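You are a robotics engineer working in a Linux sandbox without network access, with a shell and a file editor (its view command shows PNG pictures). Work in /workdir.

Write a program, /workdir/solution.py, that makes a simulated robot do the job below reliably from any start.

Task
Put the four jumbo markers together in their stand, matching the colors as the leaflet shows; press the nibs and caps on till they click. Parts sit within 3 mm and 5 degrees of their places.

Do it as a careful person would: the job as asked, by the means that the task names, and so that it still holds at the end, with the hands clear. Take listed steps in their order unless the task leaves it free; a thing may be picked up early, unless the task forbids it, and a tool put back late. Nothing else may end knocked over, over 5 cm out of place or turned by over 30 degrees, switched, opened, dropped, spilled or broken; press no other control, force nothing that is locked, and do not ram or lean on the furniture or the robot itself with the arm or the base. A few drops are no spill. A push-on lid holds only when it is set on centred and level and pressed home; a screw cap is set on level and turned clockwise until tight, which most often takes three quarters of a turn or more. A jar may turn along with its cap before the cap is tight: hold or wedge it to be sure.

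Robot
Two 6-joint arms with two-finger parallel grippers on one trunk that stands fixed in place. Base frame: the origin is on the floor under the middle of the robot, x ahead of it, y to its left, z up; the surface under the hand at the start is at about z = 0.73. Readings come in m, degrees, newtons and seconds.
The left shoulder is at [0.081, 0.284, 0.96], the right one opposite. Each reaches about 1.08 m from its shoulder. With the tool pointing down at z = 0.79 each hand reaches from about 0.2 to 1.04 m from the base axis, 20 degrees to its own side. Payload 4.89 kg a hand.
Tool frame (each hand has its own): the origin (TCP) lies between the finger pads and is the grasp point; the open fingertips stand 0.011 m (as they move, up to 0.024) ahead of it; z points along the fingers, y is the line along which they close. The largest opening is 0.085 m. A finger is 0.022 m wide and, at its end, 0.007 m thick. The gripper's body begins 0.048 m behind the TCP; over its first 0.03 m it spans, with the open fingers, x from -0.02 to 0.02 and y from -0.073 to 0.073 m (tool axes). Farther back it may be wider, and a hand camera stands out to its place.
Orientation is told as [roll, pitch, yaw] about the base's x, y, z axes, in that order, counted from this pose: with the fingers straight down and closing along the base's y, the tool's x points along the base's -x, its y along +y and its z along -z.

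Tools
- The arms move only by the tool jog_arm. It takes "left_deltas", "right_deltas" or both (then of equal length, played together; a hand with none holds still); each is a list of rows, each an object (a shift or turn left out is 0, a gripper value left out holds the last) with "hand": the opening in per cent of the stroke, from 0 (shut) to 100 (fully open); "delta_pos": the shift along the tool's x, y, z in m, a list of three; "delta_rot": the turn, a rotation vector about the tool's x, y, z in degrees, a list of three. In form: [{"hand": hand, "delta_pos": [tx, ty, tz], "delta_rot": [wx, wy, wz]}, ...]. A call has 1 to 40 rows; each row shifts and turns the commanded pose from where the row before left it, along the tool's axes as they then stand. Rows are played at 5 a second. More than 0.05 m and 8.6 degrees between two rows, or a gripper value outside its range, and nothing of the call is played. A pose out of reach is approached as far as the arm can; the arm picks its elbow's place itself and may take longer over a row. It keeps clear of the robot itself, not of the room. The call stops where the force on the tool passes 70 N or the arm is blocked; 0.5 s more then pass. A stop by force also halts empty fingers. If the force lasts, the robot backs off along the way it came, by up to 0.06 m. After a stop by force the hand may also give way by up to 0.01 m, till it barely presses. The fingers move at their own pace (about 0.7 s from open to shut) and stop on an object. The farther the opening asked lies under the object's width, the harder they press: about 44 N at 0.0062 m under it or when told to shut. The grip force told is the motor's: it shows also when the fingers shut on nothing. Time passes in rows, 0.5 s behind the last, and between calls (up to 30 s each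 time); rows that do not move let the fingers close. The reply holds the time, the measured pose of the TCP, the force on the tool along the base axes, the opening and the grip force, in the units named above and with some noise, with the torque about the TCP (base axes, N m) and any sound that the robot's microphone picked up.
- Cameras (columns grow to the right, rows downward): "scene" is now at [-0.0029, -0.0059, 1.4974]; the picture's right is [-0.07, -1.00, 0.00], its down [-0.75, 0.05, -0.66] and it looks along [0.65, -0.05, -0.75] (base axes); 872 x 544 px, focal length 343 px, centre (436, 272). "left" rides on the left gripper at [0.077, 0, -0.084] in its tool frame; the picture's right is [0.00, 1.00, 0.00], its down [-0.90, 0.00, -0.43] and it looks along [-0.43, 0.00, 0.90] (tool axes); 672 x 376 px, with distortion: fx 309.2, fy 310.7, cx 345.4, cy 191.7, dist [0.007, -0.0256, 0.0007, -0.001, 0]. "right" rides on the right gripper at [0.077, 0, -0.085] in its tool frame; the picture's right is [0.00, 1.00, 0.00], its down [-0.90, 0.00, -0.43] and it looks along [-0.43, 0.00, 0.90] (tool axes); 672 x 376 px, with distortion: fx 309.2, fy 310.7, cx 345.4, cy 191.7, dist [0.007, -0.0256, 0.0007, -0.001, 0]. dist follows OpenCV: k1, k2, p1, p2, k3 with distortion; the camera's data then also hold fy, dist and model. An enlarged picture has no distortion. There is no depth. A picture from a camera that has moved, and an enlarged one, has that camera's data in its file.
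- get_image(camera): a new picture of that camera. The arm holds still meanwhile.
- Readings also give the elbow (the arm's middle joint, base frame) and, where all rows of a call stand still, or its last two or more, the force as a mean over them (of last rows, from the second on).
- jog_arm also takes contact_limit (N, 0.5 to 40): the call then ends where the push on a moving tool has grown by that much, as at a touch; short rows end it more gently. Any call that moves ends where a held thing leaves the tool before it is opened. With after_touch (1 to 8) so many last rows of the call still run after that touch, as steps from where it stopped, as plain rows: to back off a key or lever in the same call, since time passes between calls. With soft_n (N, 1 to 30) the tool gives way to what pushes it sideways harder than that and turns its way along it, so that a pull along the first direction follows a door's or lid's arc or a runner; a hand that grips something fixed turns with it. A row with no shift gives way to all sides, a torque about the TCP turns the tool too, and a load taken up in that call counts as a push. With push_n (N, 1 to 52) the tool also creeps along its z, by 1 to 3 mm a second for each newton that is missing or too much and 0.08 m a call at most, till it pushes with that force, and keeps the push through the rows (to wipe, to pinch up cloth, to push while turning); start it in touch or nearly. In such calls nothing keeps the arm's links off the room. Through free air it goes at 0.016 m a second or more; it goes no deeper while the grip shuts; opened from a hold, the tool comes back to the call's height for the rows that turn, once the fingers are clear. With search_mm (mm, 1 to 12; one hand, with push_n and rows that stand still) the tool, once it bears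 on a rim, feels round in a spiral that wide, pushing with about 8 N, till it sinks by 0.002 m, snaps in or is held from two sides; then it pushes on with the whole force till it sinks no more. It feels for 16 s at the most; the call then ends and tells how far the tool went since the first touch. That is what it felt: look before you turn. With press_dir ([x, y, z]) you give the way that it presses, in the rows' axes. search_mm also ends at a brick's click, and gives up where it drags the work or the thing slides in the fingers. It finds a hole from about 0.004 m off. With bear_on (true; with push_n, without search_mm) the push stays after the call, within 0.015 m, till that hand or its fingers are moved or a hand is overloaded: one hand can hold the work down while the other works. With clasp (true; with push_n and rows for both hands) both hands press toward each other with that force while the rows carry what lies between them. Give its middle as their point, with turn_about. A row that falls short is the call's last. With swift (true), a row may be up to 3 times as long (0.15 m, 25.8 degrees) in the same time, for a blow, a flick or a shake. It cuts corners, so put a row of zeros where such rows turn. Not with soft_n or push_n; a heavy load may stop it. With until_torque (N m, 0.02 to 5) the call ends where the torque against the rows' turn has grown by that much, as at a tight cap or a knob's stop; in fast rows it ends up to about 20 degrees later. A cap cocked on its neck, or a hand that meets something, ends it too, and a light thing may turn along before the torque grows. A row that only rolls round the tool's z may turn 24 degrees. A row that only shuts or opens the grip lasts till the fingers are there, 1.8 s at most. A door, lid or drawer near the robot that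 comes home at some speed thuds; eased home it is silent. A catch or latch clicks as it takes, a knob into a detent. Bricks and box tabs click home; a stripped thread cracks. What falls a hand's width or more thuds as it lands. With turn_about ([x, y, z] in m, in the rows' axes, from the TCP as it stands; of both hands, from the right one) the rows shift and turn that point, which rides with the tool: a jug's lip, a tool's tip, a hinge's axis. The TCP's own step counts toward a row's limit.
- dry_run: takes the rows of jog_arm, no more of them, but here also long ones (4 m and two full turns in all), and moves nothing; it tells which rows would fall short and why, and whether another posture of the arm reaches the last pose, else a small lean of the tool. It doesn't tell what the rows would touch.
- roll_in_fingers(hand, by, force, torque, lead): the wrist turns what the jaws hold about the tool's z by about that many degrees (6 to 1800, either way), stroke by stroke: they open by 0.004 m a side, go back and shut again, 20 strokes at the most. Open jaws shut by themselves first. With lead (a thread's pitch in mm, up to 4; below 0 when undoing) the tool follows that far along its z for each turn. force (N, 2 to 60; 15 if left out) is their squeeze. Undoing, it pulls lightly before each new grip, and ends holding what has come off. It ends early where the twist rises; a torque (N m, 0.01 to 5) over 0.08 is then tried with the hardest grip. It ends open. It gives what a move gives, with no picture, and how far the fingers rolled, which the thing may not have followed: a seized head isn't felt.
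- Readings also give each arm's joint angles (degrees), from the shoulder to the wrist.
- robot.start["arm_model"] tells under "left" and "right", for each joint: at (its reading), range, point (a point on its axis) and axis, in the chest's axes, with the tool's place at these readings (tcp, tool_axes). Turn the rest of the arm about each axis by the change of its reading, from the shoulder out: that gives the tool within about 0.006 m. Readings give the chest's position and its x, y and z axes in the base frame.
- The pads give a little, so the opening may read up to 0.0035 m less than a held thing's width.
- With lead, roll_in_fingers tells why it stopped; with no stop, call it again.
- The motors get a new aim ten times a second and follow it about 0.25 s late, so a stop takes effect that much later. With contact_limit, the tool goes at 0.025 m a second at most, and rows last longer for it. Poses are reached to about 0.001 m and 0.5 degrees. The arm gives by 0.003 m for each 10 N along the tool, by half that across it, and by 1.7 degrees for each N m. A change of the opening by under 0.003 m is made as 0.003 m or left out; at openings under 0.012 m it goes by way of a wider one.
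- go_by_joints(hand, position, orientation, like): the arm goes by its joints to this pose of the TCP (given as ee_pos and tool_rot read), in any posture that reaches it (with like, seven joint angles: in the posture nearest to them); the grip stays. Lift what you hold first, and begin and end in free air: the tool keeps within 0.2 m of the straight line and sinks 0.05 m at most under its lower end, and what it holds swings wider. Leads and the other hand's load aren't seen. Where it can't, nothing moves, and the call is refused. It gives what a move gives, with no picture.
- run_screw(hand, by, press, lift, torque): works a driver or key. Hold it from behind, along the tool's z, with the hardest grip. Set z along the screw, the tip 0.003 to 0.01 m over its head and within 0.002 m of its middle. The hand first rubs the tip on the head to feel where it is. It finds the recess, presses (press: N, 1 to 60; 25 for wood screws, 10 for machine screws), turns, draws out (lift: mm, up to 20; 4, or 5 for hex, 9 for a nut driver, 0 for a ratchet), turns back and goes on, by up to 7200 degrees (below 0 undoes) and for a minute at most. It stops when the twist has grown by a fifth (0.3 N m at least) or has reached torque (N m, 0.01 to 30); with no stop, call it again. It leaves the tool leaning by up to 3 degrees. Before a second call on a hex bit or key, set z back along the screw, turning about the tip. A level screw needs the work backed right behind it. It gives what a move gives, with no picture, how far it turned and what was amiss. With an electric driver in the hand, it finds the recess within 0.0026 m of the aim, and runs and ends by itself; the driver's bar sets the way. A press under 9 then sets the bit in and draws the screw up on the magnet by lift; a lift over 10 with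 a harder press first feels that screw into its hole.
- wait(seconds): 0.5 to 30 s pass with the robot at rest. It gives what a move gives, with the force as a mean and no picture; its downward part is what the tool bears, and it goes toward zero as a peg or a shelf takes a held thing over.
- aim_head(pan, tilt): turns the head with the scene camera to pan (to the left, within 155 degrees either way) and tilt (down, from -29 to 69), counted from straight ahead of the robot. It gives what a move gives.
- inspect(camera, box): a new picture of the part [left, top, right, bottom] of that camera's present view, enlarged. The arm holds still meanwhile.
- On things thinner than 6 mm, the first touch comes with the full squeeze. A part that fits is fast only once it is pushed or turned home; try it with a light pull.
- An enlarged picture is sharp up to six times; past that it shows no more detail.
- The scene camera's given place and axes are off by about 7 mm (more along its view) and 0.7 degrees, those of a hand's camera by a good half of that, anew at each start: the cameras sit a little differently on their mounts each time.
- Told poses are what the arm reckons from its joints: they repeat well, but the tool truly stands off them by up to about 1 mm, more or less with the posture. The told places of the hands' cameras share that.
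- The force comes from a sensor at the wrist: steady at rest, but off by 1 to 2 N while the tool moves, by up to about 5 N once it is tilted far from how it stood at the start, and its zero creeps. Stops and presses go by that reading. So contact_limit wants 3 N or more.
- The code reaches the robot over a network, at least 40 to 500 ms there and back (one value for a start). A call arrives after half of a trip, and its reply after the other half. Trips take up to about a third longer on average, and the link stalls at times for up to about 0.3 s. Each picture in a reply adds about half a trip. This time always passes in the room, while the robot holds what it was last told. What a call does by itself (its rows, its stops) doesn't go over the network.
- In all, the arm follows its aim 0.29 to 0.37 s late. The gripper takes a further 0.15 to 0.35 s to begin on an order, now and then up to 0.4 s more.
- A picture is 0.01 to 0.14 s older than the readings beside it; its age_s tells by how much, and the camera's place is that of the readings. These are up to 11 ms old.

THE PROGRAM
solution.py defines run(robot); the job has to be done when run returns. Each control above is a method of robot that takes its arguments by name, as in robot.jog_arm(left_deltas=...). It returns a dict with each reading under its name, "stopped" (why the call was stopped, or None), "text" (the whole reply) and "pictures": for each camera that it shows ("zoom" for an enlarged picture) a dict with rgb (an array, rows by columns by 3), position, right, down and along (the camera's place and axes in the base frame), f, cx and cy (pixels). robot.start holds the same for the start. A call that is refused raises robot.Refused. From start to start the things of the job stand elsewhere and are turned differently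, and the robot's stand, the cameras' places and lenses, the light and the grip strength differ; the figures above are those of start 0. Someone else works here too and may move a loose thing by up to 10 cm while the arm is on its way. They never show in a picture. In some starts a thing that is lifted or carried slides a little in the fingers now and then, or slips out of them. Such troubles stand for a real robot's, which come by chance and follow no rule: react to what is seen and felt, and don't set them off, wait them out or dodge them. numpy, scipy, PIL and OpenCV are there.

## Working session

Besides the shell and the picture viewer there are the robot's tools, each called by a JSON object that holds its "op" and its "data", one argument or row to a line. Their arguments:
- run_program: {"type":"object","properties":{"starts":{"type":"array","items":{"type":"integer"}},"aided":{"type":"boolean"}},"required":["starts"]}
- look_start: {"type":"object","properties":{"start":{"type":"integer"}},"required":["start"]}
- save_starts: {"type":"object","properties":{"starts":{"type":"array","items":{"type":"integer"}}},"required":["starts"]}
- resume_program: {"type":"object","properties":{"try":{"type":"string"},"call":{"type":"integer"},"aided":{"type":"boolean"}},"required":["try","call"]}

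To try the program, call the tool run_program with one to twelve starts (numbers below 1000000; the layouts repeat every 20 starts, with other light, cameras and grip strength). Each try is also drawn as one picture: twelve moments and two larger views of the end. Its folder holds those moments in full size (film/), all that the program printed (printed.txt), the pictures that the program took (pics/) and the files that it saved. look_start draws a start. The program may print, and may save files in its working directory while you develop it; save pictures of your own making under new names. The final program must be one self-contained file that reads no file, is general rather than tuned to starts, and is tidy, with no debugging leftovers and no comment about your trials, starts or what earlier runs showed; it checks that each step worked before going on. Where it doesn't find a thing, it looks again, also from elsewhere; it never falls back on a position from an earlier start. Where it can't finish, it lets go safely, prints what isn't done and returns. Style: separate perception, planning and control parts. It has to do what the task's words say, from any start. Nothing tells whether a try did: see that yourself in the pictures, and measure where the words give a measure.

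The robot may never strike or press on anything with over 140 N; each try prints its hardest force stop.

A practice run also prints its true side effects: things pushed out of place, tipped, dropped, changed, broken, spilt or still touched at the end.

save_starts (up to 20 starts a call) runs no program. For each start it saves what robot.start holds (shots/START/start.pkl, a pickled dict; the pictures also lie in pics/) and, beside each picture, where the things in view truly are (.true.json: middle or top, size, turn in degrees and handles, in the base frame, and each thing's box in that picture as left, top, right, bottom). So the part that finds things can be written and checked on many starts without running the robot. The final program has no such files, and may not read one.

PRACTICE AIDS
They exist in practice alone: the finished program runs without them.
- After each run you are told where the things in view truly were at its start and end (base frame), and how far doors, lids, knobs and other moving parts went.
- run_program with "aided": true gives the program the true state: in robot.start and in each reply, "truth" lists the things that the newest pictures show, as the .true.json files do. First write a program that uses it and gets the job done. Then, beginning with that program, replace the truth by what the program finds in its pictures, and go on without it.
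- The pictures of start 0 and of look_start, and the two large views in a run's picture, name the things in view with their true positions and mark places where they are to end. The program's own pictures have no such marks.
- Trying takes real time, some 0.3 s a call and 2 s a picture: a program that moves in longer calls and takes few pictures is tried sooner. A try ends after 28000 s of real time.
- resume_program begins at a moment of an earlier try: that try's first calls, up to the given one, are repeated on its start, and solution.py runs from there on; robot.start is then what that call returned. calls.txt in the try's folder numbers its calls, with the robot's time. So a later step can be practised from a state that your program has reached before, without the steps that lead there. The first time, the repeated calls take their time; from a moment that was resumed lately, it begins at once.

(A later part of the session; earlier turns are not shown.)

View /tmp/m.png

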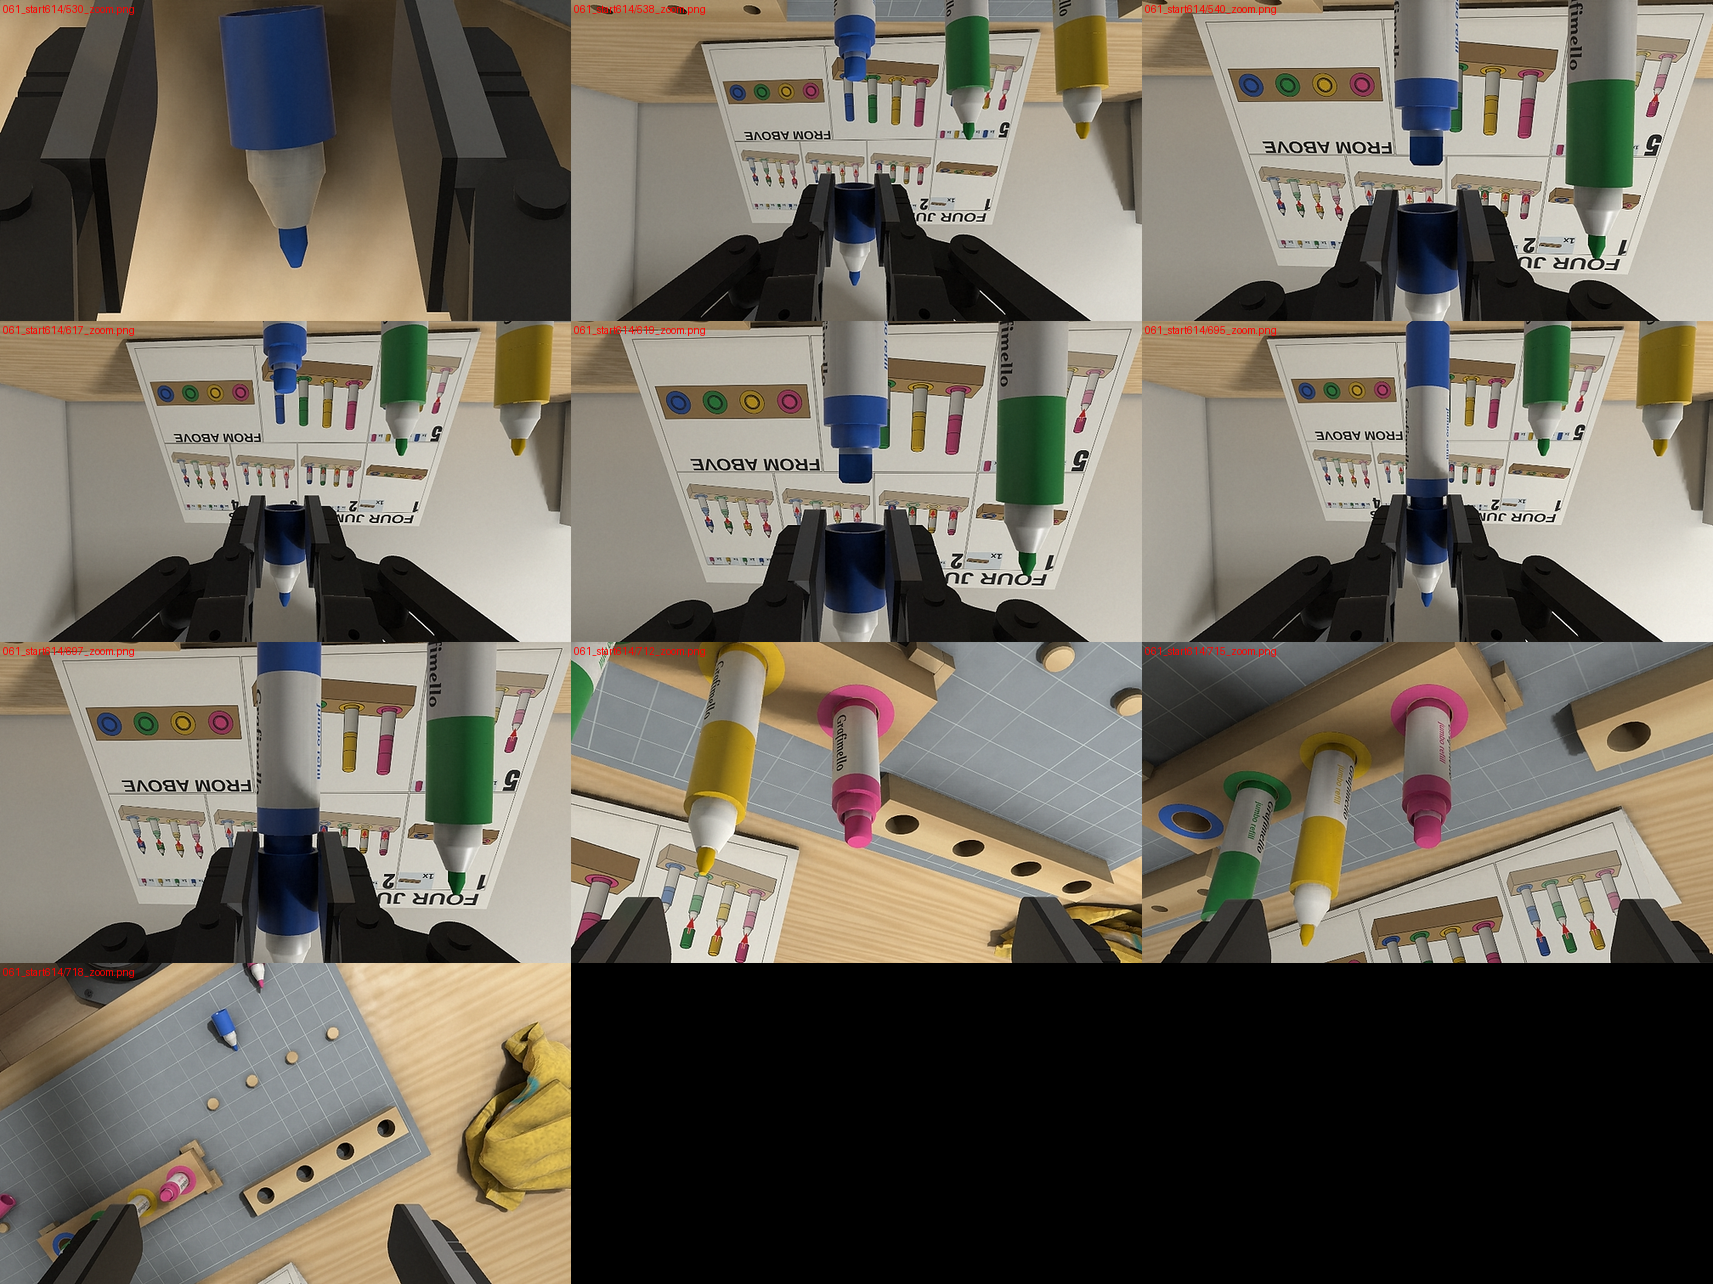

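```bash
cd /workdir && cat src/a_head.py | sed -n 1,175p; cat dev/load.py
```

```text
"""Put four jumbo markers together in their stand: barrels, ink cores, nibs, caps.

The file has five parts: the kit's dimensions, perception, planning, control and the job.
Lengths are in metres and angles in degrees, in the robot's base frame unless said otherwise.
"""
import collections
import contextlib
import copy
import itertools
import re
from dataclasses import dataclass, replace

import cv2
import numpy as np
from scipy import ndimage
from scipy.optimize import least_squares
from scipy.spatial.transform import Rotation

# ======================================================================================
# The kit, and a little geometry
# ======================================================================================

MM = 0.001
UP = np.array([0.0, 0.0, 1.0])
HANDS = {"left": 1, "right": -1}
COLOURS = ("pink", "yellow", "green", "blue")
STEPS = ("barrel", "core", "nib", "cap")  # the leaflet's order


@dataclass
class Kind:
    """A kind of part: a solid of revolution, and how it goes into its marker."""
    pieces: list  # convex pieces from foot to head: (is coloured, [(height, radius), ...] in mm)
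    grip: float  # height over the foot at which it is held
    seat: float  # height of its foot over the stand's top when it is in place
    mouth: float  # the same, when it rests on the rim that it has to pass
    clicks: bool
    release: float = 0.0  # how far short of its seat the fingers have to let go of it

    @property
    def length(self):
        return self.pieces[-1][1][-1][0] * MM

    @property
    def racked(self):
        return not self.clicks

    @property
    def radius(self):
        return max(r for _, circles in self.pieces for _, r in circles) * MM

    @property
    def widest(self):
        """The heights between which it has its full radius."""
        heights = [h * MM for _, circles in self.pieces for h, r in circles if r * MM == self.radius]
        return heights[0], heights[-1]


KINDS = {
    "barrel": Kind([(True, [(0, 9), (1, 10), (30, 10)]), (False, [(30, 10), (70, 10)]),
                    (True, [(70, 10), (78, 10)]), (True, [(78, 7.5), (85, 7.5)])],
                   grip=0.070, seat=-0.025, mouth=0.0, clicks=False),
    "core": Kind([(True, [(0, 4), (1.5, 5.2), (8.8, 5.2)]), (False, [(8.8, 5.2), (79.2, 5.2)]),
                  (True, [(79.2, 5.2), (86.5, 5.2), (88, 4)])],
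                 grip=0.080, seat=-0.017, mouth=0.060, clicks=False, release=0.009),
    "nib": Kind([(True, [(0, 10), (24, 10)]), (False, [(24, 7.5), (30, 7.5), (40, 3.6)]),
                 (True, [(40, 2.6), (44, 2.6), (48, 1)])],
                grip=0.012, seat=0.053, mouth=0.060, clicks=True),
    "cap": Kind([(True, [(0, 10), (32, 10), (34, 8.5)])],
                grip=0.018, seat=0.077, mouth=0.083, clicks=True),
}
NECK, NECK_RADIUS = (0.024, 0.030), 0.0075  # the nib's white neck above its sleeve
RING_RADIUS, RING_HEIGHT, HOLE_RADIUS, PITCH = 0.018, 0.0006, 0.0105, 0.056
RING = [(True, [(RING_HEIGHT / MM, RING_RADIUS / MM)])]

# The board that carries the stand, measured from the middle of the stand's top.
TABLE_LEVEL, MAT_LEVEL, RACK_LEVEL = -0.047, -0.030, -0.006
TABLE = (-2.0, 2.0, -2.0, 2.0, TABLE_LEVEL)  # x from, x to, y from, y to, top
MAT = (-0.185, 0.135, -0.370, 0.370, MAT_LEVEL)
MAT_COLOUR = np.array([0.92, 1.0, 1.025])  # its bluish grey, as red to green to blue
STAND = (-0.026, 0.026, -0.112, 0.112, 0.0)
STOPS = [(-0.033, 0.033, 0.096, 0.120, MAT_LEVEL + 0.011), (-0.033, 0.033, -0.120, -0.096, MAT_LEVEL + 0.011)]
RACKS = [(0.052, 0.088, 0.140, 0.350, RACK_LEVEL), (0.052, 0.088, -0.350, -0.140, RACK_LEVEL)]
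ROW = [side * (0.161 + k * PITCH) for side in (1, -1) for k in range(4)]
RACK_X, PEG_X, PEG_RADIUS, PEG_HEIGHT = 0.070, -0.060, 0.007, 0.005
LEAFLET_WIDTH, LEAFLET_LEAN = 0.42, 30  # the leaflet is a tent card behind the board
TABLE_HINT = 0.73  # about where the table is, until the hands' cameras have measured it


def unit(v):
    return v / np.linalg.norm(v, axis=-1, keepdims=True)


def turn(axis, degrees):
    return Rotation.from_euler(axis, degrees, degrees=True).as_matrix()


def heading(degrees):
    return turn("z", degrees)[:, 0]


def sight_line(towards, elevation):
    return heading(towards) * np.cos(np.radians(elevation)) + UP * np.sin(np.radians(elevation))


def azimuth(v):
    return np.degrees(np.arctan2(v[1], v[0]))


def wrap(degrees):
    return (degrees + 180.0) % 360.0 - 180.0


def angle_between(a, b):
    return np.degrees(np.arccos(np.clip(unit(a) @ unit(b), -1, 1)))


def basis(axis):
    """Columns x, y, z with z along the axis and y level."""
    side = np.cross(UP, axis)
    y = unit(side) if np.linalg.norm(side) > 1e-3 else unit(np.cross(axis, [1.0, 0, 0]))
    return np.column_stack([np.cross(y, axis), y, axis])


@dataclass
class Frame:
    """An origin and three axes (the columns of a matrix)."""
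    origin: np.ndarray
    axes: np.ndarray

    def to_world(self, points):
        return self.origin + np.asarray(points) @ self.axes.T

    def to_local(self, points):
        return (np.asarray(points) - self.origin) @ self.axes

    def shifted(self, shift):
        return Frame(self.origin + shift, self.axes)

    def then(self, other):
        return Frame(self.to_world(other.origin), self.axes @ other.axes)

    def inverse(self):
        return Frame(-self.origin @ self.axes, self.axes.T)


@dataclass
class Pose:
    """Where a solid of revolution is: the middle of its foot, and the way to its head."""
    foot: np.ndarray
    axis: np.ndarray

    def at(self, height):
        return self.foot + height * self.axis

    def flipped(self, length):
        return Pose(self.at(length), -self.axis)

    def moved_by(self, frame):
        return Pose(frame.to_world(self.foot), frame.axes @ self.axis)


def joint_height(kind):
    """The height over the stand's top (mm) from which a part shows when it is in place."""
    return (kind.seat if kind.clicks else kind.mouth) / MM


def marker_pieces(steps_done):
    """What shows of a marker after so many steps, with heights counted from the stand's top."""
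    pieces, ceiling = [], np.inf
    for kind in [KINDS[name] for name in STEPS[:steps_done]][::-1]:
        pieces = clip_pieces(kind.pieces, kind.seat / MM, joint_height(kind), ceiling) + pieces
        ceiling = min(ceiling, joint_height(kind))
    return RING + pieces

import sys,json,glob,types,pickle,numpy as np,cv2,time
from PIL import Image
src=''.join(open(f).read() for f in sorted(glob.glob('/workdir/src/*.py')))
open('/tmp/sol.py','w').write(src); sys.path.insert(0,'/tmp'); sys.dont_write_bytecode=True
import sol
from sol import *
def pic(png,meta=None):
    d=dict(meta or json.load(open(png[:-4]+'.json')))
    for k in ('position','right','down','along'): d[k]=np.array(d[k],float)
    d['rgb']=np.array(Image.open(png).convert('RGB')); return d
class Try:
    def __init__(s,d):
        s.d=d; s.g={}; s.p=pickle.load(open(d+'/dbg.pkl','rb')); o,a,sl=s.p['board']
        p=pic(sorted(glob.glob(d+'/pics/*_scene.png'))[-1]); v=View(p,camera_frame(p)); st,_=stand_from_rings(next(find_rings(v,0.777)))
        s.files=dict(zip(sorted(s.p['views']),sorted(glob.glob(d+'/pics/*_zoom.png'),key=lambda f:int(f.split('/')[-1].split('_')[0]))[-len(s.p['views']):]))
        s.heights,s.cloth=clutter_map(v,st); s.board=Board(Frame(o,a),sl,s.heights,s.cloth)
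    def tool(s,n): return Frame(*s.p['views'][n]['tool'])
    def gains(s,h):
        if h not in s.g: s.g[h]=white_balance(s.view(min(n for n,m in s.p['views'].items() if m['hand']==h),False),s.board.frame)
        return s.g[h]
    def view(s,n,wb=True):
        m=s.p['views'][n]; v=View(pic(s.files[n]),Frame(*m['camera']),s.gains(m['hand']) if wb else 1.0); v.n=n
        return v.without(hulls=s.tool(n).to_world(finger_points(min(m['width'],STROKE))))
def show(v,models,tag=''):
    im=((np.clip(v.rgb,0,255)/255)**0.7*255).astype(np.uint8).copy()
    im[cv2.morphologyEx(v.hidden.astype(np.uint8),cv2.MORPH_GRADIENT,np.ones((2,2)))>0]=(255,128,0)
    for pieces,pose in models:
        for u in v.project(colour_edges(v,pieces,pose)[0])[::2]: cv2.circle(im,tuple(np.round(u*16).astype(int)),10,(255,255,255),-1,cv2.LINE_AA,4)
    cv2.putText(im,f'{v.n} {tag}',(5,20),0,0.6,(255,255,0),2); return im
def montage(ims,cols,sc=0.7,out='/tmp/m.png'):
    ims=[cv2.resize(i,None,fx=sc,fy=sc,interpolation=cv2.INTER_AREA) for i in ims]
    h=max(i.shape[0] for i in ims); w=max(i.shape[1] for i in ims)
    M=np.zeros((h*((len(ims)+cols-1)//cols),w*cols,3),np.uint8)
    for k,i in enumerate(ims): M[k//cols*h:k//cols*h+i.shape[0],k%cols*w:k%cols*w+i.shape[1]]=i
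    Image.fromarray(M).save(out)
np.set_printoptions(precision=1,suppress=True,linewidth=170)
```

```bash
cd /workdir && cat src/c_see.py
```

```text
CELL, WALL, HEAP = 0.01, 0.9, 0.12  # the clutter map's cell; how high a wall and a heap of cloth may be
FLAT, LEANING = 0.7, 8  # how far (mm, degrees) a part may be off its floor
FLAT_FIT = 0.75  # a part that fits worse than this may lean on something
MAP_LOW, MAP_HIGH = np.array([-0.18, -0.9]), np.array([0.6, 0.9])
MAP_CORNER = np.array([*MAP_LOW, TABLE_LEVEL])


@dataclass
class Sighting:
    name: str
    colour: str
    pose: Pose
    share: float  # of its edges that the pictures confirm


def overlap(view, colour, pieces, pose):
    """How well the model matches the colour in and around it: from 0 to 1, and in pixels explained."""
    outlines = silhouettes(view, pieces, pose)
    corners = np.concatenate([pixels for _, pixels, _ in outlines])
    halo = int(4 * MM * view.scale(pose.foot)) + 1
    low = np.clip(corners.min(axis=0) - halo, 0, view.size).astype(int)
    high = np.clip(corners.max(axis=0) + halo + 1, 0, view.size).astype(int)
    window = np.s_[low[1]:high[1], low[0]:high[0]]
    tint, shown = view.tint(colour)[window], ~view.hidden[window]
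    if tint.size == 0:
        return 0.0, 0.0
    labels = np.zeros(tint.shape, np.uint8)
    for coloured, pixels, _ in outlines:
        paint(labels, pixels - low, COLOURED if coloured else PALE)
    inside, pale = (labels == COLOURED) & shown, labels == PALE
    tint = np.where(pale, np.maximum(2 * tint - 1, 0) * min(1, inside.sum() / (pale.sum() + 1)), tint)
    around = (cv2.dilate(labels, np.ones((2 * halo + 1,) * 2)) > 0) & shown & ~inside
    right, wrong = tint[inside].sum(), (1 - tint[inside]).sum() + tint[around].sum()
    return right / (right + wrong + 1), right - wrong / 2


def resting_poses(view, kind, pixel, patches, board):
    """Poses at rest (in a rack, lying or on end) that put a coloured end of the part at this pixel."""
    azimuths = np.arange(0, 360, 6 if kind.racked else 12)
    if kind.racked:
        head, *others = view.on_level([pixel, *patches], board.level(MAT_LEVEL) + kind.length - 0.006)
        hole = board.nearest_hole(head)
        if np.linalg.norm((hole - head)[:2]) < 0.015:
            yield Pose(hole, UP)
        azimuths = [*azimuths, *(azimuth(sign * (other - head)) for other in others for sign in (1, -1))]
    for _, circles in (kind.pieces[0], kind.pieces[-1]) if kind.racked else kind.pieces[:1]:
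        height = (circles[0][0] + circles[-1][0]) / 2 * MM
        ways = [(heading(a), kind.radius) for a in azimuths] + [(UP, height), (-UP, kind.length - height)]
        for (axis, over), level in itertools.product(ways, (STAND[4], RACK_LEVEL, MAT_LEVEL, TABLE_LEVEL)):
            pose = Pose(view.on_level(pixel, board.level(level) + over) - height * axis, axis)
            floors = [board.floor(pose.at(kind.length / 2), margin) for margin in (-4 * MM, 6 * MM)]
            if level in (floors[0], min(floors[1], MAT_LEVEL)):
                yield pose


def shown_pieces(kind, pose, board):
    """A part's pieces, less what a rack hides of them."""
    if board.in_rack(pose):
        return clip_pieces(kind.pieces, 0, (RACK_LEVEL - MAT_LEVEL) / MM + 0.5, np.inf)
    return kind.pieces


def fits_from(view, guess, board):
    """The fit that starts from a guess and, for a long part that fits poorly lying flat, a leaning one."""
    flat = refine([view], guess, board)
    if not (KINDS[guess.name].racked and abs(guess.pose.axis[2]) < 0.1 and 0.4 < flat.share < FLAT_FIT):
        return [flat]
    leaning = refine([view], guess, board, LEANING)
    return [flat, leaning] if leaning.share > FLAT_FIT else [flat]


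def find_parts(view, colour, board):
    """The loose parts of this colour in the view, the clearest first."""
    guesses, patches = [], colour_patches(view, colour, board)
    for pixel, name in itertools.product(patches, board.still_loose(colour)):
        kind = KINDS[name]
        for pose in likeliest(view, colour, kind, list(resting_poses(view, kind, pixel, patches, board)), board):
            pieces, racked = shown_pieces(kind, pose, board), board.in_rack(pose)
            for guess in fits_from(view, Sighting(name, colour, pose, 0), board):
                match, area = overlap(view, colour, pieces, guess.pose)
                if match + racked / 4 > 0.5 and guess.share > 0.5 and board.has_room(kind, guess.pose):
                    guesses.append((area * guess.share * (1 + racked), guess))
    found = []
    for _, guess in sorted(guesses, key=lambda item: -item[0]):
        if not any(guess.name == other.name or clash(view, guess, other) for other in found):
            found.append(guess)
    return found


def likeliest(view, colour, kind, poses, board):
    """The few of these poses that are worth a fit: the one that explains most, then good matches unlike it."""
    scores = [overlap(view, colour, shown_pieces(kind, pose, board), pose) for pose in poses]
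    racked = np.array([board.in_rack(pose) for pose in poses])
    matches, areas = np.reshape(scores, (-1, 2)).T
    matches, chosen, least = matches + racked / 4, [], 0.35
    for index in [*np.argsort(areas * (1 + racked))[-1:], *np.argsort(-matches)]:
        pose = poses[index]
        new = all(pose.axis @ other.axis < 0.5 or abs(pose.foot[2] - other.foot[2]) > 0.01 for other in chosen)
        if len(chosen) < 3 and matches[index] > least and new and board.has_room(kind, pose):
            chosen.append(pose)
            least = max(least, 0.7 * matches[index])
    return chosen


def colour_patches(view, colour, board):
    """The middle pixels of the patches of a colour that may belong to a part."""
    scale = view.scale(view.on_level(view.size / 2, board.level(MAT_LEVEL)))
    glint, pixels = np.ones((2 * int(2.5 * MM * scale) + 1,) * 2), []
    for least in (0.5, 0.85):  # a core's body is faintly tinted, and may join its two ends
        mask = ((view.tint(colour) > least) & ~view.hidden).astype(np.uint8)
        mask = cv2.morphologyEx(cv2.morphologyEx(mask, cv2.MORPH_OPEN, np.ones((3, 3))), cv2.MORPH_CLOSE, glint)
        _, _, stats, middles = cv2.connectedComponentsWithStats(mask)
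        for pixel, count in zip(middles[1:], stats[1:, cv2.CC_STAT_AREA]):
            point = view.on_level(pixel, board.level(MAT_LEVEL))
            new = all(np.linalg.norm(pixel - other) > 0.012 * scale for other in pixels)
            if new and 40 < count / (view.scale(point) * MM) ** 2 < 3000 and not board.is_cluttered(point):
                pixels.append(pixel)
    return pixels


def in_full_view(view, part):
    spine = part.pose.at(np.linspace(0, KINDS[part.name].length, 5)[:, None])
    if not view.shows(spine, border=KINDS[part.name].radius * view.scale(spine[2])).all():
        return False
    return not view.hidden[tuple(view.project(spine).astype(int).T[::-1])].any()


def clash(view, a, b):
    """Whether two sightings explain the same patch of the picture."""
    def spine(sighting):
        return view.project(sighting.pose.at(np.linspace(0.1, 0.9, 12)[:, None] * KINDS[sighting.name].length))
    gap = np.linalg.norm(spine(a)[:, None] - spine(b), axis=2).min()
    return gap < 7 * MM * view.scale(a.pose.foot)


def hollowness(view, colour, pose):
    """From 0 for a cap's flat top to 1 for its mouth, which is darker than the rim beyond it; None if unseen."""
    spokes, toward = CIRCLE @ basis(pose.axis).T, unit(view.camera.origin - pose.foot)
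    radii = np.arange(0, 10.6, 0.5)
    pixels = view.project(pose.foot + spokes[spokes @ toward < 0.15, None] * radii[:, None] * MM)
    light = np.log(sample(view.rgb, pixels).max(axis=2) + 4)
    tint = sample(np.maximum(view.tint(colour), view.darkness()) * ~view.hidden, pixels)
    inside, rim = radii < 6.2, (radii > 6.8) & (tint > 0.7 * np.minimum(tint[:, :1], 0.8))
    usable = (tint[:, inside].min(axis=1) > 0.15) & rim.any(axis=1)
    if toward @ pose.axis > -0.35 or usable.mean() < 0.5:
        return None
    rise = np.where(rim, light, 0).max(axis=1) - light[:, inside].min(axis=1)
    return np.clip(np.median(rise[usable]) / 0.25, 0, 1)


def refine(views, part, board, level=FLAT):
    """The sighting as these views have it; `level` is how far it may be off its floor."""
    kind = KINDS[part.name]
    lean = (level,) * 3 if abs(part.pose.axis[2]) > 0.95 else (15, 15, level)
    prior = Prior(part.pose, (6, 6, level), lean, kind.grip)
    pose, share = fit(views, part.colour, shown_pieces(kind, part.pose, board), prior, (3.5 + level) * MM)
    return Sighting(part.name, part.colour, pose, share)


def leanings(pose, length):
    """Poses near a lying one, with either end raised as if it leant on something."""
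    for low in (pose, pose.flipped(length)):
        for aside, rise in itertools.product(range(-18, 19, 6), range(8, 49, 8)):
            leaning = Pose(low.foot, sight_line(azimuth(low.axis) + aside, rise))
            yield from (leaning, leaning.flipped(length))


def orient(views, sightings, board):
    """The best joint fit to several views, from these sightings of one part and their reverses."""
    name, colour = sightings[0].name, sightings[0].colour
    kind = KINDS[name]
    sleeve = NECK[0] if name == "nib" else kind.length

    def match(pose):
        return np.mean([overlap(view, colour, kind.pieces, pose)[0] for view in views])

    def scored(pose, level, penalty):
        guess = refine(views, Sighting(name, colour, pose, 0), board, level)
        score = guess.share + match(guess.pose) - penalty
        if name == "core":  # its two ends are alike
            score += guess.pose.axis[2] / 20
        if name == "cap":
            ends = [hollowness(view, colour, guess.pose) for view in views]
            score += max([end for end in ends if end is not None], default=0.5) / 2
        return score, guess

    poses = [pose for part in sightings for pose in (part.pose, part.pose.flipped(sleeve))]
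    fits = [scored(pose, FLAT, 0) for pose in poses]
    if max(guess.share for _, guess in fits) < FLAT_FIT:
        poses += sorted(leanings(poses[0], kind.length), key=match)[-6:]
        fits += [scored(pose, LEANING, 0.25) for pose in poses]
    return max(fits, key=lambda item: item[0])[1]


def pose_in_hand(view, tool, colour, kind, held):
    """Where a held part is in the tool's frame: it may have slid or turned between the pads."""
    def edge_count(pose):
        return len(colour_edges(view, kind.pieces, pose)[0]) + 1

    def attempt(pose, across, lean, reach):
        axes = tool.axes @ np.column_stack([np.cross([0, 1, 0], pose.axis), [0, 1, 0], pose.axis])
        prior = Prior(pose.moved_by(tool), (across, 0.5, 4), (lean, 0.7, lean), kind.grip, axes)
        pose, share = fit([view], colour, kind.pieces, prior, reach, shaded=True)
        return pose, share * min(1, 1.2 * edge_count(pose) / edge_count(held.moved_by(tool)))

    best = attempt(held, 0.8, 2, 3 * MM)
    for swing, across, along in itertools.product((0, 12, -12, 25, -25), (0, 6, -6), (0, -6, 6, -12)):
        if best[1] > 0.7:
            break
        axis = turn("y", swing) @ held.axis
        point = held.at(kind.grip + along * MM) + across * MM * np.cross([0, 1, 0], held.axis)
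        other = attempt(Pose(point - kind.grip * axis, axis), 4, 8, 5 * MM)
        best = other if other[1] > best[1] + 0.15 else best
    return best[0].moved_by(tool.inverse()), best[1]


def marker_pose(views, colour, steps_done, expected):
    """Where a marker stands, from the parts that it has so far."""
    prior = Prior(expected, (2, 2, 1.5), (1.5,) * 3, marker_top(steps_done) / 2)
    return fit(views, colour, marker_pieces(steps_done), prior, shaded=True)


def seating(views, colour, name, expected):
    """The marker's pose and how far its topmost part stands proud of its seat; None if that isn't there."""
    kind, step = KINDS[name], STEPS.index(name)
    joint = joint_height(kind)
    upper = clip_pieces(kind.pieces, kind.seat / MM, joint, np.inf)
    lower = RING + clip_pieces(marker_pieces(step), 0, 0, joint)
    above = [(clip_pieces(marker_pieces(step + 1), 0, joint - 1, joint + 12), expected)]
    prior = Prior(expected, (1.5, 1.5, 0.7), (1.5,) * 3)
    marker, _ = fit([view.without(above) for view in views], colour, lower, prior)
    views = [view.without([(clip_pieces(marker_pieces(step + 1), 0, joint - 3, joint + 3), marker)]) for view in views]
    best, best_share = None, 0.5
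    for guess in (0, 5 * MM, 10 * MM, 16 * MM):
        prior = Prior(Pose(marker.at(guess), marker.axis), (0.6, 0.6, 5), (1.5,) * 3, joint * MM)
        pose, share = fit(views, colour, upper, prior, 3 * MM)
        if share > best_share:
            best, best_share = pose, share + 0.05
    return marker, None if best is None else (best.foot - marker.foot) @ marker.axis


def yellowness(rgb):
    """Tells yellow cloth from wood, which is redder, in any brightness."""
    r, g, b = cv2.split(rgb + 4)
    return np.log(g / b) - 1.5 * np.log(r / g)


def clutter_map(view, stand):
    """On a grid over the table: how high the pale things around the board rise, and where cloth lies."""
    def beyond_mat(points):
        x, y = points[..., 0], points[..., 1]
        return np.max([MAT[0] - x, x - MAT[1], MAT[2] - y, y - MAT[3]], axis=0)

    grid = level_grid(MAP_LOW, MAP_HIGH, TABLE_LEVEL, CELL)
    pixels, x = view.project(stand.to_world(grid)), grid[..., 0]
    r, _, b = cv2.split(sample(view.rgb, pixels) + 4)
    warmth, yellow = np.log(r / b), yellowness(sample(view.rgb, pixels))
    raised = stand.to_local(view.on_level(pixels, stand.origin[2] + MAT_LEVEL))
    beyond = np.minimum(beyond_mat(grid), beyond_mat(raised))
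    rim = (beyond > 0.02) & (beyond < 0.045) & (x < 0)
    wood, mat = np.median(warmth[rim]), np.median(warmth[beyond < -0.03])
    cloth = solid_patches((yellow > np.median(yellow[rim]) + 0.25) & (warmth > wood) & (beyond > 0.008), 3, 0.008)
    glare = np.interp(r, (225, 255), (0.35, 0.6))  # wood loses its colour where it is overlit
    pale = (warmth < np.maximum(wood - glare * (wood - mat), mat + 0.15)) & (beyond > 0.008)
    walls = ndimage.binary_opening((pale | ~view.shows(stand.to_world(grid))).mean(axis=0) > 0.85, np.ones(3))
    heights = (solid_patches(pale & (x > MAT[1]), 7, 0.004) | walls) * WALL
    for row in range(1, len(heights)):  # a card leans back from its foot; a wall runs on from the front
        heights[row] = np.minimum(heights[row], heights[row - 1] + np.where(heights[row - 1], 2, 0.5) * CELL)
    return heights, cloth


def may_be_cloth(view, points):
    """Which of these points a colour-balanced view doesn't show to be free of cloth."""
    cloth = np.uint8((yellowness(view.rgb) > 0.3) | (view.darkness() > 0.4))
    cloth = ndimage.binary_fill_holes(cv2.morphologyEx(cloth, cv2.MORPH_CLOSE, np.ones((9, 9)))) | view.hidden
    return ~view.shows(points) | (sample(np.uint8(cloth), view.project(points)) > 0)


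def leaflet_foot(views, stand):
    """The two ends of the line along which the leaflet stands on the table; None if that doesn't show."""
    grid = level_grid((MAT[1] + 6 * MM, -0.4), (MAT[1] + 0.17, 0.4), TABLE_LEVEL, MM)
    points, edge = stand.to_world(grid), np.zeros(grid.shape[:2], bool)
    for view in views:
        pixels = view.project(points)
        r, _, b = cv2.split(sample(view.rgb, pixels) + 4)
        paling = -ndimage.gaussian_filter(np.log(r / b), (1.5, 2), order=(1, 0))  # from wood to paper
        shown = ndimage.binary_erosion(view.shows(points) & (sample(np.uint8(view.hidden), pixels) == 0), iterations=4)
        edge |= shown & (paling > 0.03) & (paling == ndimage.maximum_filter1d(paling, 7, axis=0))
    x, y, _ = grid[edge].T
    best = np.zeros(len(x), bool)
    for slope in np.arange(-0.3, 0.3, 0.004) if edge.any() else ():
        offsets = np.round((x - slope * y) / MM).astype(int)
        near = np.abs(offsets - np.convolve(np.bincount(offsets), np.ones(3), "same").argmax()) <= 2
        best = near if near.sum() > best.sum() else best
    if best.sum() < 200:
        return None
    best = max((best & (y >= start) & (y < start + LEAFLET_WIDTH) for start in y[best]), key=np.sum)
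    ends = np.percentile(y[best], (1, 99))
    ends += np.clip(LEAFLET_WIDTH - np.ptp(ends) - 5 * MM, 5 * MM, 20 * MM) * np.array([-1, 1])  # an end may be hidden
    return stand.to_world([(np.polyval(np.polyfit(y[best], x[best], 1), end), end, TABLE_LEVEL) for end in ends])


def solid_patches(mask, width, area):
    """The mask's large patches, with their holes filled and without what is under `width` cells wide."""
    mask = cv2.morphologyEx(mask.astype(np.uint8), cv2.MORPH_CLOSE, np.ones((3, 3)))
    mask = cv2.morphologyEx(ndimage.binary_fill_holes(mask).astype(np.uint8), cv2.MORPH_OPEN, np.ones((width,) * 2))
    patches, _ = ndimage.label(mask)
    return (patches > 0) & (np.bincount(patches.ravel())[patches] * CELL ** 2 > area)
```

{"op": "save_starts", "data": {
  "starts": [614]
}}

```text
shots/614: start.pkl, pics/000_scene.true.json, pics/000_right.true.json, pics/000_left.true.json
```

```bash
cd /workdir && sed -n 175,215p src/a_head.py; grep -n "def \|^class " src/b_see.py src/d_plan.py; sed -n '/^class Prior/,/^def ring_outlines/p' src/b_see.py | head -130; cat dev/z_debug.py; cat runs/061_start614/pics/538_zoom.json
```

```text
def marker_top(steps_done):
    return marker_pieces(steps_done)[-1][1][-1][0] * MM


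def clip_pieces(pieces, lift, low, high):
    """The pieces, lifted and cut to the heights between low and high (all in mm)."""
    kept = []
    for coloured, circles in pieces:
        heights, radii = (np.array(circles, float) + (lift, 0)).T
        if min(heights[-1], high) - max(heights[0], low) > 0.5:
            cut = np.unique(np.clip(heights, low, high))
            kept.append((coloured, list(zip(cut, np.interp(cut, heights, radii)))))
    return kept

src/b_see.py:10:def camera_frame(picture):
src/b_see.py:15:class View:
src/b_see.py:18:    def __init__(self, picture, camera, gains=1.0):
src/b_see.py:27:    def without(self, solids=(), hulls=()):
src/b_see.py:39:    def project(self, points):
src/b_see.py:43:    def shows(self, points, border=0):
src/b_see.py:47:    def on_level(self, pixels, z):
src/b_see.py:53:    def scale(self, point):
src/b_see.py:57:    def tint(self, colour):
src/b_see.py:66:    def darkness(self):
src/b_see.py:70:def sample(image, pixels):
src/b_see.py:76:def silhouettes(view, pieces, pose):
src/b_see.py:88:def paint(canvas, pixels, value):
src/b_see.py:92:def colour_edges(view, pieces, pose):
src/b_see.py:114:def seek_edges(view, tint, points, normals, reach):
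src/b_see.py:133:class Prior:
src/b_see.py:141:    def equations(self, pose):
src/b_see.py:153:def fit(views, colour, pieces, prior, reach=4 * MM, shaded=False):
src/b_see.py:184:def robust_step(rows, misfits, spread, prior_rows, prior_misfits):
src/b_see.py:197:def level_grid(low, high, z, cell):
src/b_see.py:202:def white_balance(view, stand):
src/b_see.py:209:def find_rings(view, z, around=(0.6, 0.0), reach=0.5):
src/b_see.py:229:def stand_from_rings(rings):
src/b_see.py:236:def ring_outlines(view, stand):
src/b_see.py:248:def calibrate(sightings, mount, stand, slots):
src/b_see.py:250:    def unpack(x):
src/b_see.py:254:    def misfits(x):
src/d_plan.py:15:def room_around(solid):
src/d_plan.py:21:class Board:
src/d_plan.py:24:    def __init__(self, frame, slots, heights, cloth):
src/d_plan.py:35:    def place(self, frame):
src/d_plan.py:39:    def level(self, height):
src/d_plan.py:42:    def floor(self, point, margin):
src/d_plan.py:48:    def nearest_hole(self, point):
src/d_plan.py:53:    def in_rack(self, pose):
src/d_plan.py:56:    def has_room(self, kind, pose):
src/d_plan.py:61:    def cells(self, points):
src/d_plan.py:64:    def heap(self):
src/d_plan.py:68:    def is_by_heap(self, point):
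src/d_plan.py:71:    def carve_heap(self, view):
src/d_plan.py:77:    def leaflet_gaps(self, points):
src/d_plan.py:85:    def is_cluttered(self, point):
src/d_plan.py:89:    def still_loose(self, colour):
src/d_plan.py:92:    def marker_solids(self, without=()):
src/d_plan.py:96:    def forget_around(self, point):
src/d_plan.py:99:    def neighbours(self, part):
src/d_plan.py:101:        def spine(sighting):
src/d_plan.py:107:    def hands_for(self, point):
src/d_plan.py:113:class Obstacles:
src/d_plan.py:120:    def __init__(self, board, without=(), strict=False):
src/d_plan.py:134:    def clearance(self, centres, radii):
src/d_plan.py:153:def tool_axes(yaw, tilt=0.0, roll=0.0):
src/d_plan.py:158:def tool_angles(axes):
src/d_plan.py:162:def tip_reach(opening):
src/d_plan.py:167:def finger_points(opening):
src/d_plan.py:175:def hand_spheres(opening, load=None):
src/d_plan.py:191:def arm_posture(hand, tool):
src/d_plan.py:210:def clearance(hand, tool, spheres, obstacles):
src/d_plan.py:219:def line(hand, start, goal, step, swing):
src/d_plan.py:229:def is_clear(hand, start, corners, spheres, obstacles):
src/d_plan.py:241:def routes(hand, start, goal, spheres, obstacles):
src/d_plan.py:243:    def lifted(tool, height):
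src/d_plan.py:246:    def righted(tool, height):
src/d_plan.py:249:    def drawn_back(tool, height):
src/d_plan.py:261:class Grasp:
src/d_plan.py:274:    def opening(self):
src/d_plan.py:277:    def tool(self, pose):
src/d_plan.py:284:    def ready(self, pose):
src/d_plan.py:289:    def held(self, pose, tool):
src/d_plan.py:295:    def bite(self, pose):
src/d_plan.py:301:    def is_free(self, hand, pose, obstacles):
src/d_plan.py:307:def direct_grasps(kind, pose, board):
src/d_plan.py:317:def other_grasps(kind, pose, board):
src/d_plan.py:334:def tool_for(held, goal, yaw):
src/d_plan.py:343:def seating_yaws(hand, kind, held, colour, board):
src/d_plan.py:352:def lay_downs(hand, grasp, held, board):
src/d_plan.py:371:def pick_plans(part, board, strict=True):
src/d_plan.py:386:class Nudge:
src/d_plan.py:394:    def opening(self):
src/d_plan.py:397:    def way(self, pose):
src/d_plan.py:400:    def result(self, pose):
src/d_plan.py:403:    def strokes(self, pose, yaw):
src/d_plan.py:415:def nudge_plans(part, board, asides=ROLLS, alongs=DRAGS):
src/d_plan.py:421:    def openness(side):
src/d_plan.py:424:    def is_unhindered(nudge):
src/d_plan.py:429:    def has_room(hand, nudge, yaw):
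src/d_plan.py:435:    def frees_it(nudge):
src/d_plan.py:450:def put_last(count, plans):
src/d_plan.py:456:def press_yaws(hand, point, opening, colour, board):
src/d_plan.py:465:def is_framed(points, half_width):
src/d_plan.py:472:def viewpoints(hand, now, mount, points, ways, distance, width, obstacles):
class Prior:
    """What is known of a pose beforehand: the spread of a point on its axis, and of its lean."""
    pose: Pose
    spread: tuple  # mm, along the three axes
    lean: tuple  # degrees, toward the three axes
    height: float = 0.0
    axes: np.ndarray = None

    def equations(self, pose):
        """Weighted rows and misfits for a step (shift in mm, turn about the prior's point in degrees)."""
        axes = np.eye(3) if self.axes is None else self.axes
        rows = np.zeros((6, 6))
        rows[:3, :3] = axes.T
        rows[3:, 3:] = np.cross(pose.axis, axes.T)
        misfit = np.concatenate([(self.pose.at(self.height) - pose.at(self.height)) @ axes / MM,
                                 np.degrees((self.pose.axis - pose.axis) @ axes)])
        weights = 1 / np.array(self.spread + self.lean, float)
        return rows * weights[:, None], misfit * weights


def fit(views, colour, pieces, prior, reach=4 * MM, shaded=False):
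    """Fit a model to the edges of its colour; gives the pose and the share of edges confirmed."""
    pose, share = prior.pose, 0.0
    tints = [np.maximum(v.tint(colour), v.darkness()) if shaded else v.tint(colour) for v in views]
    for span in np.repeat(np.geomspace(reach, 0.8 * MM, 4), 2):
        pivot = pose.at(prior.height)
        rows, misfits, slack, expected = [], [], [], 0
        for view, tint in zip(views, tints):
            points, normals = colour_edges(view, pieces, pose)
            expected += len(points)
            if len(points) < 6:
                continue
            offsets, clear = seek_edges(view, tint, points, normals, span)
            local = view.camera.to_local(points)
            slope = np.column_stack([normals, -(normals * local[:, :2]).sum(axis=1) / local[:, 2]])
            slope = slope @ view.camera.axes.T
            pixel = local[:, 2] / view.f / MM
            swing = np.radians(np.cross((points - pivot) / MM, slope))
            rows.append(np.column_stack([slope, swing, pixel])[clear])
            misfits.append((offsets * pixel)[clear])
            slack.append(np.maximum(0.5, 1.2 * pixel)[clear])
        if sum(map(len, rows)) < 6:
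            return pose, 0.0
        rows, misfits, slack = np.concatenate(rows), np.concatenate(misfits), np.concatenate(slack)
        step = robust_step(rows, misfits, np.maximum(slack, span / MM / 3) / 2, *prior.equations(pose))
        axis = Rotation.from_rotvec(step[3:6], degrees=True).apply(pose.axis)
        pose = Pose(pivot + step[:3] * MM - prior.height * axis, axis)
        share = np.sum(np.abs(misfits - rows @ step) < slack) / expected
    return pose, share


def robust_step(rows, misfits, spread, prior_rows, prior_misfits):
    """Least squares that ignores strays; the last unknown is a blur that widens every outline."""
    known = np.zeros((7, 7))
    known[:6, :6] = prior_rows.T @ prior_rows + 1e-3 * np.eye(6)
    known[6, 6] = 1 / 0.3 ** 2
    pull = np.append(prior_rows.T @ prior_misfits, 0)
    step = np.zeros(7)
    for _ in range(4):
        weights = min(1, 30 / len(rows)) / (spread ** 2 + (misfits - rows @ step) ** 2)
        step = np.linalg.solve(known + rows.T * weights @ rows, pull + rows.T * weights @ misfits)
    return step


def level_grid(low, high, z, cell):
    x, y = np.meshgrid(*(np.arange(a, b, cell) for a, b in zip(low, high)), indexing="ij")
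    return np.dstack([x, y, np.full_like(x, z)])


def white_balance(view, stand):
    """The gains for red, green and blue that take the colour cast out of this view, going by the mat."""
    points = stand.to_world(level_grid((MAT[0] + 0.02, -0.3), (STAND[0] - 0.02, 0.3), MAT_LEVEL, 5 * MM))
    colours = sample(view.rgb, view.project(points[view.shows(points)])) + 1
    return MAT_COLOUR / np.median(colours / colours[:, 1:2], axis=0)


def find_rings(view, z, around=(0.6, 0.0), reach=0.5):
    """Rows of four patches that may be the stand's rings, as their middles by colour; the likeliest first."""
    cell = 2 * MM
    grid = level_grid(np.subtract(around, reach), np.add(around, reach), z, cell)
    radius = np.hypot(*np.mgrid[-13:14, -13:14]) * cell
    ring = (radius > HOLE_RADIUS + MM) & (radius < RING_RADIUS - MM)
    halo = (radius > RING_RADIUS + 2 * MM) & (radius < RING_RADIUS + 7 * MM)
    kernel = (ring / ring.sum() - halo / halo.sum()).astype(np.float32)
    pixels, shown, peaks = view.project(grid), view.shows(grid), []
    for colour in COLOURS:
        score = cv2.filter2D(sample(view.tint(colour), pixels) * shown, -1, kernel)
        tops = (score == cv2.dilate(score, np.ones((11, 11)))) & (score > 0.1)
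        peaks.append(sorted(zip(score[tops], grid[tops]), key=lambda peak: -peak[0])[:6])
    for four in sorted(itertools.product(*peaks), key=lambda four: -sum(score for score, _ in four)):
        rings = dict(zip(COLOURS, (point for _, point in four)))
        stand, slots = stand_from_rings(rings)
        if all(np.linalg.norm(stand.to_world([0, slots[c], 0]) - rings[c]) < 6 * MM for c in COLOURS):
            yield rings


def stand_from_rings(rings):
    """The stand's frame (y along the row, to the left) and each colour's place along it."""
    order = sorted(COLOURS, key=lambda colour: rings[colour][1])
    stand = Frame(np.mean(list(rings.values()), axis=0), turn("z", azimuth(rings[order[3]] - rings[order[0]]) - 90))
    return stand, {colour: (k - 1.5) * PITCH for k, colour in enumerate(order)}


def ring_outlines(view, stand):


# ---------------- dev wrapper (not part of the final program)
import time as _time, pickle as _pickle, traceback as _tb
np.set_printoptions(precision=1, suppress=True, linewidth=200)
_D = dict(job=None, n=0, calls=0, truth={}, views={}, depth=0, tag='')
def _log(*a):
    t = _D['job'].link.readings['t'] if _D['job'] else 0
    with open('log.txt', 'a') as f: print(f"{t:6.1f} #{_D['calls']:<4}", *a, file=f)
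_NAMES = dict(barrel='jumbo barrel', core='ink core', nib='jumbo nib', cap='jumbo cap')
def _true(name, colour):
    return _D['truth'].get(f'{colour} {_NAMES[name]}')
def _err(name, colour, pose):
    t = _true(name, colour)
    return '' if t is None or t['call'] < _D['calls'] - 1 else f"err {(pose.at(KINDS[name].length / 2) - t['centre']) * 1000} tilt {t['tilt']}"
def _b(p): return _D['job'].board.frame.to_local(p) * 1000
def _ps(pose): return f"{_b(pose.foot)} az {azimuth(pose.axis):.0f} lean {angle_between(pose.axis, UP):.1f}"
def _wrap(owner, name, after=None, before=None):
    old = getattr(owner, name) if owner else globals()[name]
    def new(*a, **k):
        if before: before(*a, **k)
        r = old(*a, **k)
        if after: after(r, *a, **k)
        return r
    setattr(owner, name, new) if owner else globals().__setitem__(name, new)
def _called(r, link, control, **k):
    _D['calls'] += 1
    t = r.get('truth')
    if t is not None and r.get('pictures'):
        for x in (t['things'] if isinstance(t, dict) else t): _D['truth'][x['name']] = dict(x, call=_D['calls'])
    extra = [l[:150] for l in r['text'].split('\n') if 'out of reach' in l or not l.startswith(('left', 'right', 'chest', 'head', 't:', 'truth'))]
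    if control == 'dry_run':
        if 'short' in r['text']: _log('  dry', r['text'][:200])
    elif control == 'jog_arm':
        h = 'left' if 'left_deltas' in k else 'right'
        if _D['depth'] or r['stopped'] or extra:
            a = _D['job'].arms[h]
            _log('   ', h[0], _b(a.tool.origin) if _D['job'].board else '', tool_angles(a.tool.axes), 'F', a.force, 'w %.1f' % (a.width * 1000), [x[:6] for x in k if 'deltas' not in x], (r['stopped'] or '')[:70].replace('the force on the tool changed', 'touch'), [e for e in extra if not e.startswith('stopped')])
_wrap(Link, 'call', _called)
def _looked(v, arm, target, width):
    v.n = _D['calls']; _D['views'][v.n] = dict(camera=(v.camera.origin, v.camera.axes), tool=(arm.tool.origin, arm.tool.axes), width=arm.width, hand=arm.hand)
_wrap(Arm, 'look', _looked)
def _draw(tag, views, models):
    for v in views:
        im = np.clip(v.rgb, 0, 255) / 255; im = (im ** 0.7 * 255).astype(np.uint8).copy()
        im[cv2.morphologyEx(v.hidden.astype(np.uint8), cv2.MORPH_GRADIENT, np.ones((2, 2))) > 0] = (255, 128, 0)
        for pieces, pose in models:
            p, n = colour_edges(v, pieces, pose)
            for u in v.project(p)[::2]: cv2.circle(im, tuple(np.round(u * 16).astype(int)), 10, (255, 255, 255), -1, cv2.LINE_AA, 4)
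        cv2.putText(im, f'{v.n} {tag}', (5, 20), 0, 0.6, (255, 255, 0), 2)
        cv2.imwrite(f'o_{v.n:04d}_{tag.split()[0]}.jpg', im[..., ::-1], [1, 85])
def _deep(d):
    def f(*a, **k): _D['depth'] += d
    return f
for _n in ('feed', 'ease'):
    _wrap(Arm, _n, _deep(-1), lambda arm, *a, _n=_n: (_log('  ' + _n, *[np.round(x, 4) for x in a]), _deep(1)()))
_wrap(Job, '__init__', lambda r, job, robot: _D.update(job=job))
_wrap(Job, 'find_board', lambda r, job: _log('board', job.board.frame.origin * 1000, job.board.yaw))
_wrap(None, 'calibrate', lambda r, s, *a: _log('cal', [len(o) for _, _, o in s], r[0].origin * 1000, r[1].origin * 1000, 'res %.2f' % (r[2] * 1000)))
def _noted(seen, job, view):
    _log(' seen', view.n, '; '.join(f"{c[0]}{n[:2]} {p.share:.2f}" for (n, c), p in seen.items()))
    for (n, c), p in seen.items():
        t = _true(n, c)
        if t and np.linalg.norm(p.pose.at(KINDS[n].length / 2) - t['centre']) > 0.005: _log('   !! wrong', n, c, _ps(p.pose), _err(n, c, p.pose))
    _draw('seen', [view], [(KINDS[n].pieces, p.pose) for (n, c), p in seen.items()])
_wrap(Job, 'note_parts', _noted)
def _oriented(p, views, parts, board):
    k = KINDS[p.name]
    hol = [(v.n, e, np.round(np.array(hollowness(v, p.colour, q), float), 2).item()) for v in views for e, q in (('foot', p.pose), ('head', p.pose.flipped(k.length))) if angle_between(v.camera.origin - q.foot, -q.axis) < 75] if p.name == 'cap' else ''
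    _log(' orient', p.colour, p.name, _ps(p.pose), '%.2f' % p.share, _err(p.name, p.colour, p.pose), hol); _draw('orient', views, [(k.pieces, p.pose)])
    _D.setdefault('orient', []).append(([v.n for v in views], p.name, p.colour, p.pose.foot, p.pose.axis))
_wrap(None, 'orient', _oriented)
def _refined(p, views, part, board, level=0):
    if len(views) == 1 and part.share:
        _log(' refine', views[0].n, _ps(p.pose), 'moved', (p.pose.at(KINDS[p.name].grip) - part.pose.at(KINDS[p.name].grip)) * 1000, '%.2f' % p.share, _err(p.name, p.colour, p.pose)); _draw('ready', views, [(KINDS[p.name].pieces, p.pose)])
_wrap(None, 'refine', _refined)
_wrap(Job, 'pick', lambda r, job, p, g: _log(' picked w %.1f g %.0f' % (job.arm.width * 1000, job.arm.reading('grasp_force'))), lambda job, p, g: _log(' pick', job.arm.hand, f'w {g.width*1000:.0f} play {g.play*1000:.0f} h {g.height*1000:.0f} yaw {g.yaw:.0f} tilt {g.tilt:.0f} roll {g.roll}'))
def _inhand(r, view, tool, colour, kind, held):
    name = [n for n in KINDS if KINDS[n] is kind][0]; w = r[0].moved_by(tool); o = held.moved_by(tool)
    _log(' held', view.n, 'foot change', (w.foot - o.foot) * 1000, 'axis', np.degrees(w.axis - o.axis), '%.2f' % r[1], _err(name, colour, w)); _draw('held', [view], [(kind.pieces, w)])
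_wrap(None, 'pose_in_hand', _inhand)
def _marked(r, views, colour, step, exp):
    m = KINDS[STEPS[step]].mouth
    _log(' target', views[-1].n, _b(r[0].at(m)), 'change', (r[0].at(m) - exp.at(m)) * 1000, 'lean', np.degrees(r[0].axis[:2]), '%.2f' % r[1]); _draw('target', views, [(marker_pieces(step), r[0])])
_wrap(None, 'marker_pose', _marked)
def _seated(r, views, colour, name, exp):
    k = KINDS[name]; t = _true(name, colour)
    _log(' seating', views[0].n, _b(r[0].foot), 'lean', np.degrees(r[0].axis[:2]), 'proud', None if r[1] is None else round(r[1] * 1000, 2), 'true', t and (round((t['centre'][2] - k.length / 2 - k.seat - 0.777) * 1000, 1), t['tilt']))
    _draw('seating', views, [(marker_pieces(STEPS.index(name) + 1), Pose(r[0].at(r[1] or 0), r[0].axis))])
_wrap(None, 'seating', _seated)
_wrap(Job, 'assemble', None, lambda job, n, c, a: (_D.update(depth=0), _log('==', c, n, a)))
_wrap(Job, 'lay_down', lambda r, job: _log(' laid down'))
_wrap(Job, 'press_home', None, lambda job, *a: _log(' top press'))
_wrap(Setback, '__init__', None, lambda s, *a: _log('noway' if isinstance(s, NoWay) else 'SETBACK', *a[:not isinstance(s, NoWay)]))
_wrap(Arm, 'touch_point', lambda r, arm, rest, level: _log(' rim', (r - arm.load.held.moved_by(arm.tool).foot) * 1000, 'foot', _b(arm.load.held.moved_by(arm.tool).foot)))
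_run = run
def run(robot):
    t0 = _time.process_time()
    try: _run(robot)
    except Exception: _log('CRASH', _tb.format_exc()); print('CRASH', _tb.format_exc()[-300:])
    finally:
        _log('end cpu %.0f' % (_time.process_time() - t0))
        j = _D['job']
        _pickle.dump(dict(views=_D['views'], orient=_D.get('orient'), board=j.board and (j.board.frame.origin, j.board.frame.axes, j.board.slots)), open('dbg.pkl', 'wb'))
_wrap(Job, 'make_room', None, lambda job, p: _log(' make_room', job.board.neighbours(p)))
_wrap(Job, 'nudge', lambda r, job, p: (_deep(-1)(), _log(' rolled', r)), lambda job, p: (_deep(1)(), _log(' roll_out', _ps(p.pose))))
_wrap(None, 'leaflet_foot', lambda r, *a: (_log('leaflet', None if r is None else _b(r)[:, :2].ravel()), _D.update(leaflet=r)))
_wrap(None, 'white_balance', lambda r, *a: _log('gains %.2f %.2f' % (r[0], r[2])))
def _carved(r, board, view):
    _log('carved', view.n, len(board.heap())); _D.setdefault('heap', []).append(view.n)
    im = np.clip(view.rgb, 0, 255).astype(np.uint8).copy()
    for u in view.project(board.heap()): cv2.circle(im, tuple(np.round(u).astype(int)), 1, (255, 0, 0), -1)
    cv2.imwrite(f'o_{view.n:04d}_heap.jpg', im[..., ::-1])
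_wrap(Board, 'carve_heap', _carved)
{"position": [0.5372, -0.1798, 0.8854], "right": [-0.0071, 1.0, 0.0053], "down": [0.0391, -0.005, 0.9992], "along": [0.9992, 0.0073, -0.0391], "f": 316.2, "cx": 337.5, "cy": 179.3, "age_s": 0.031}
```

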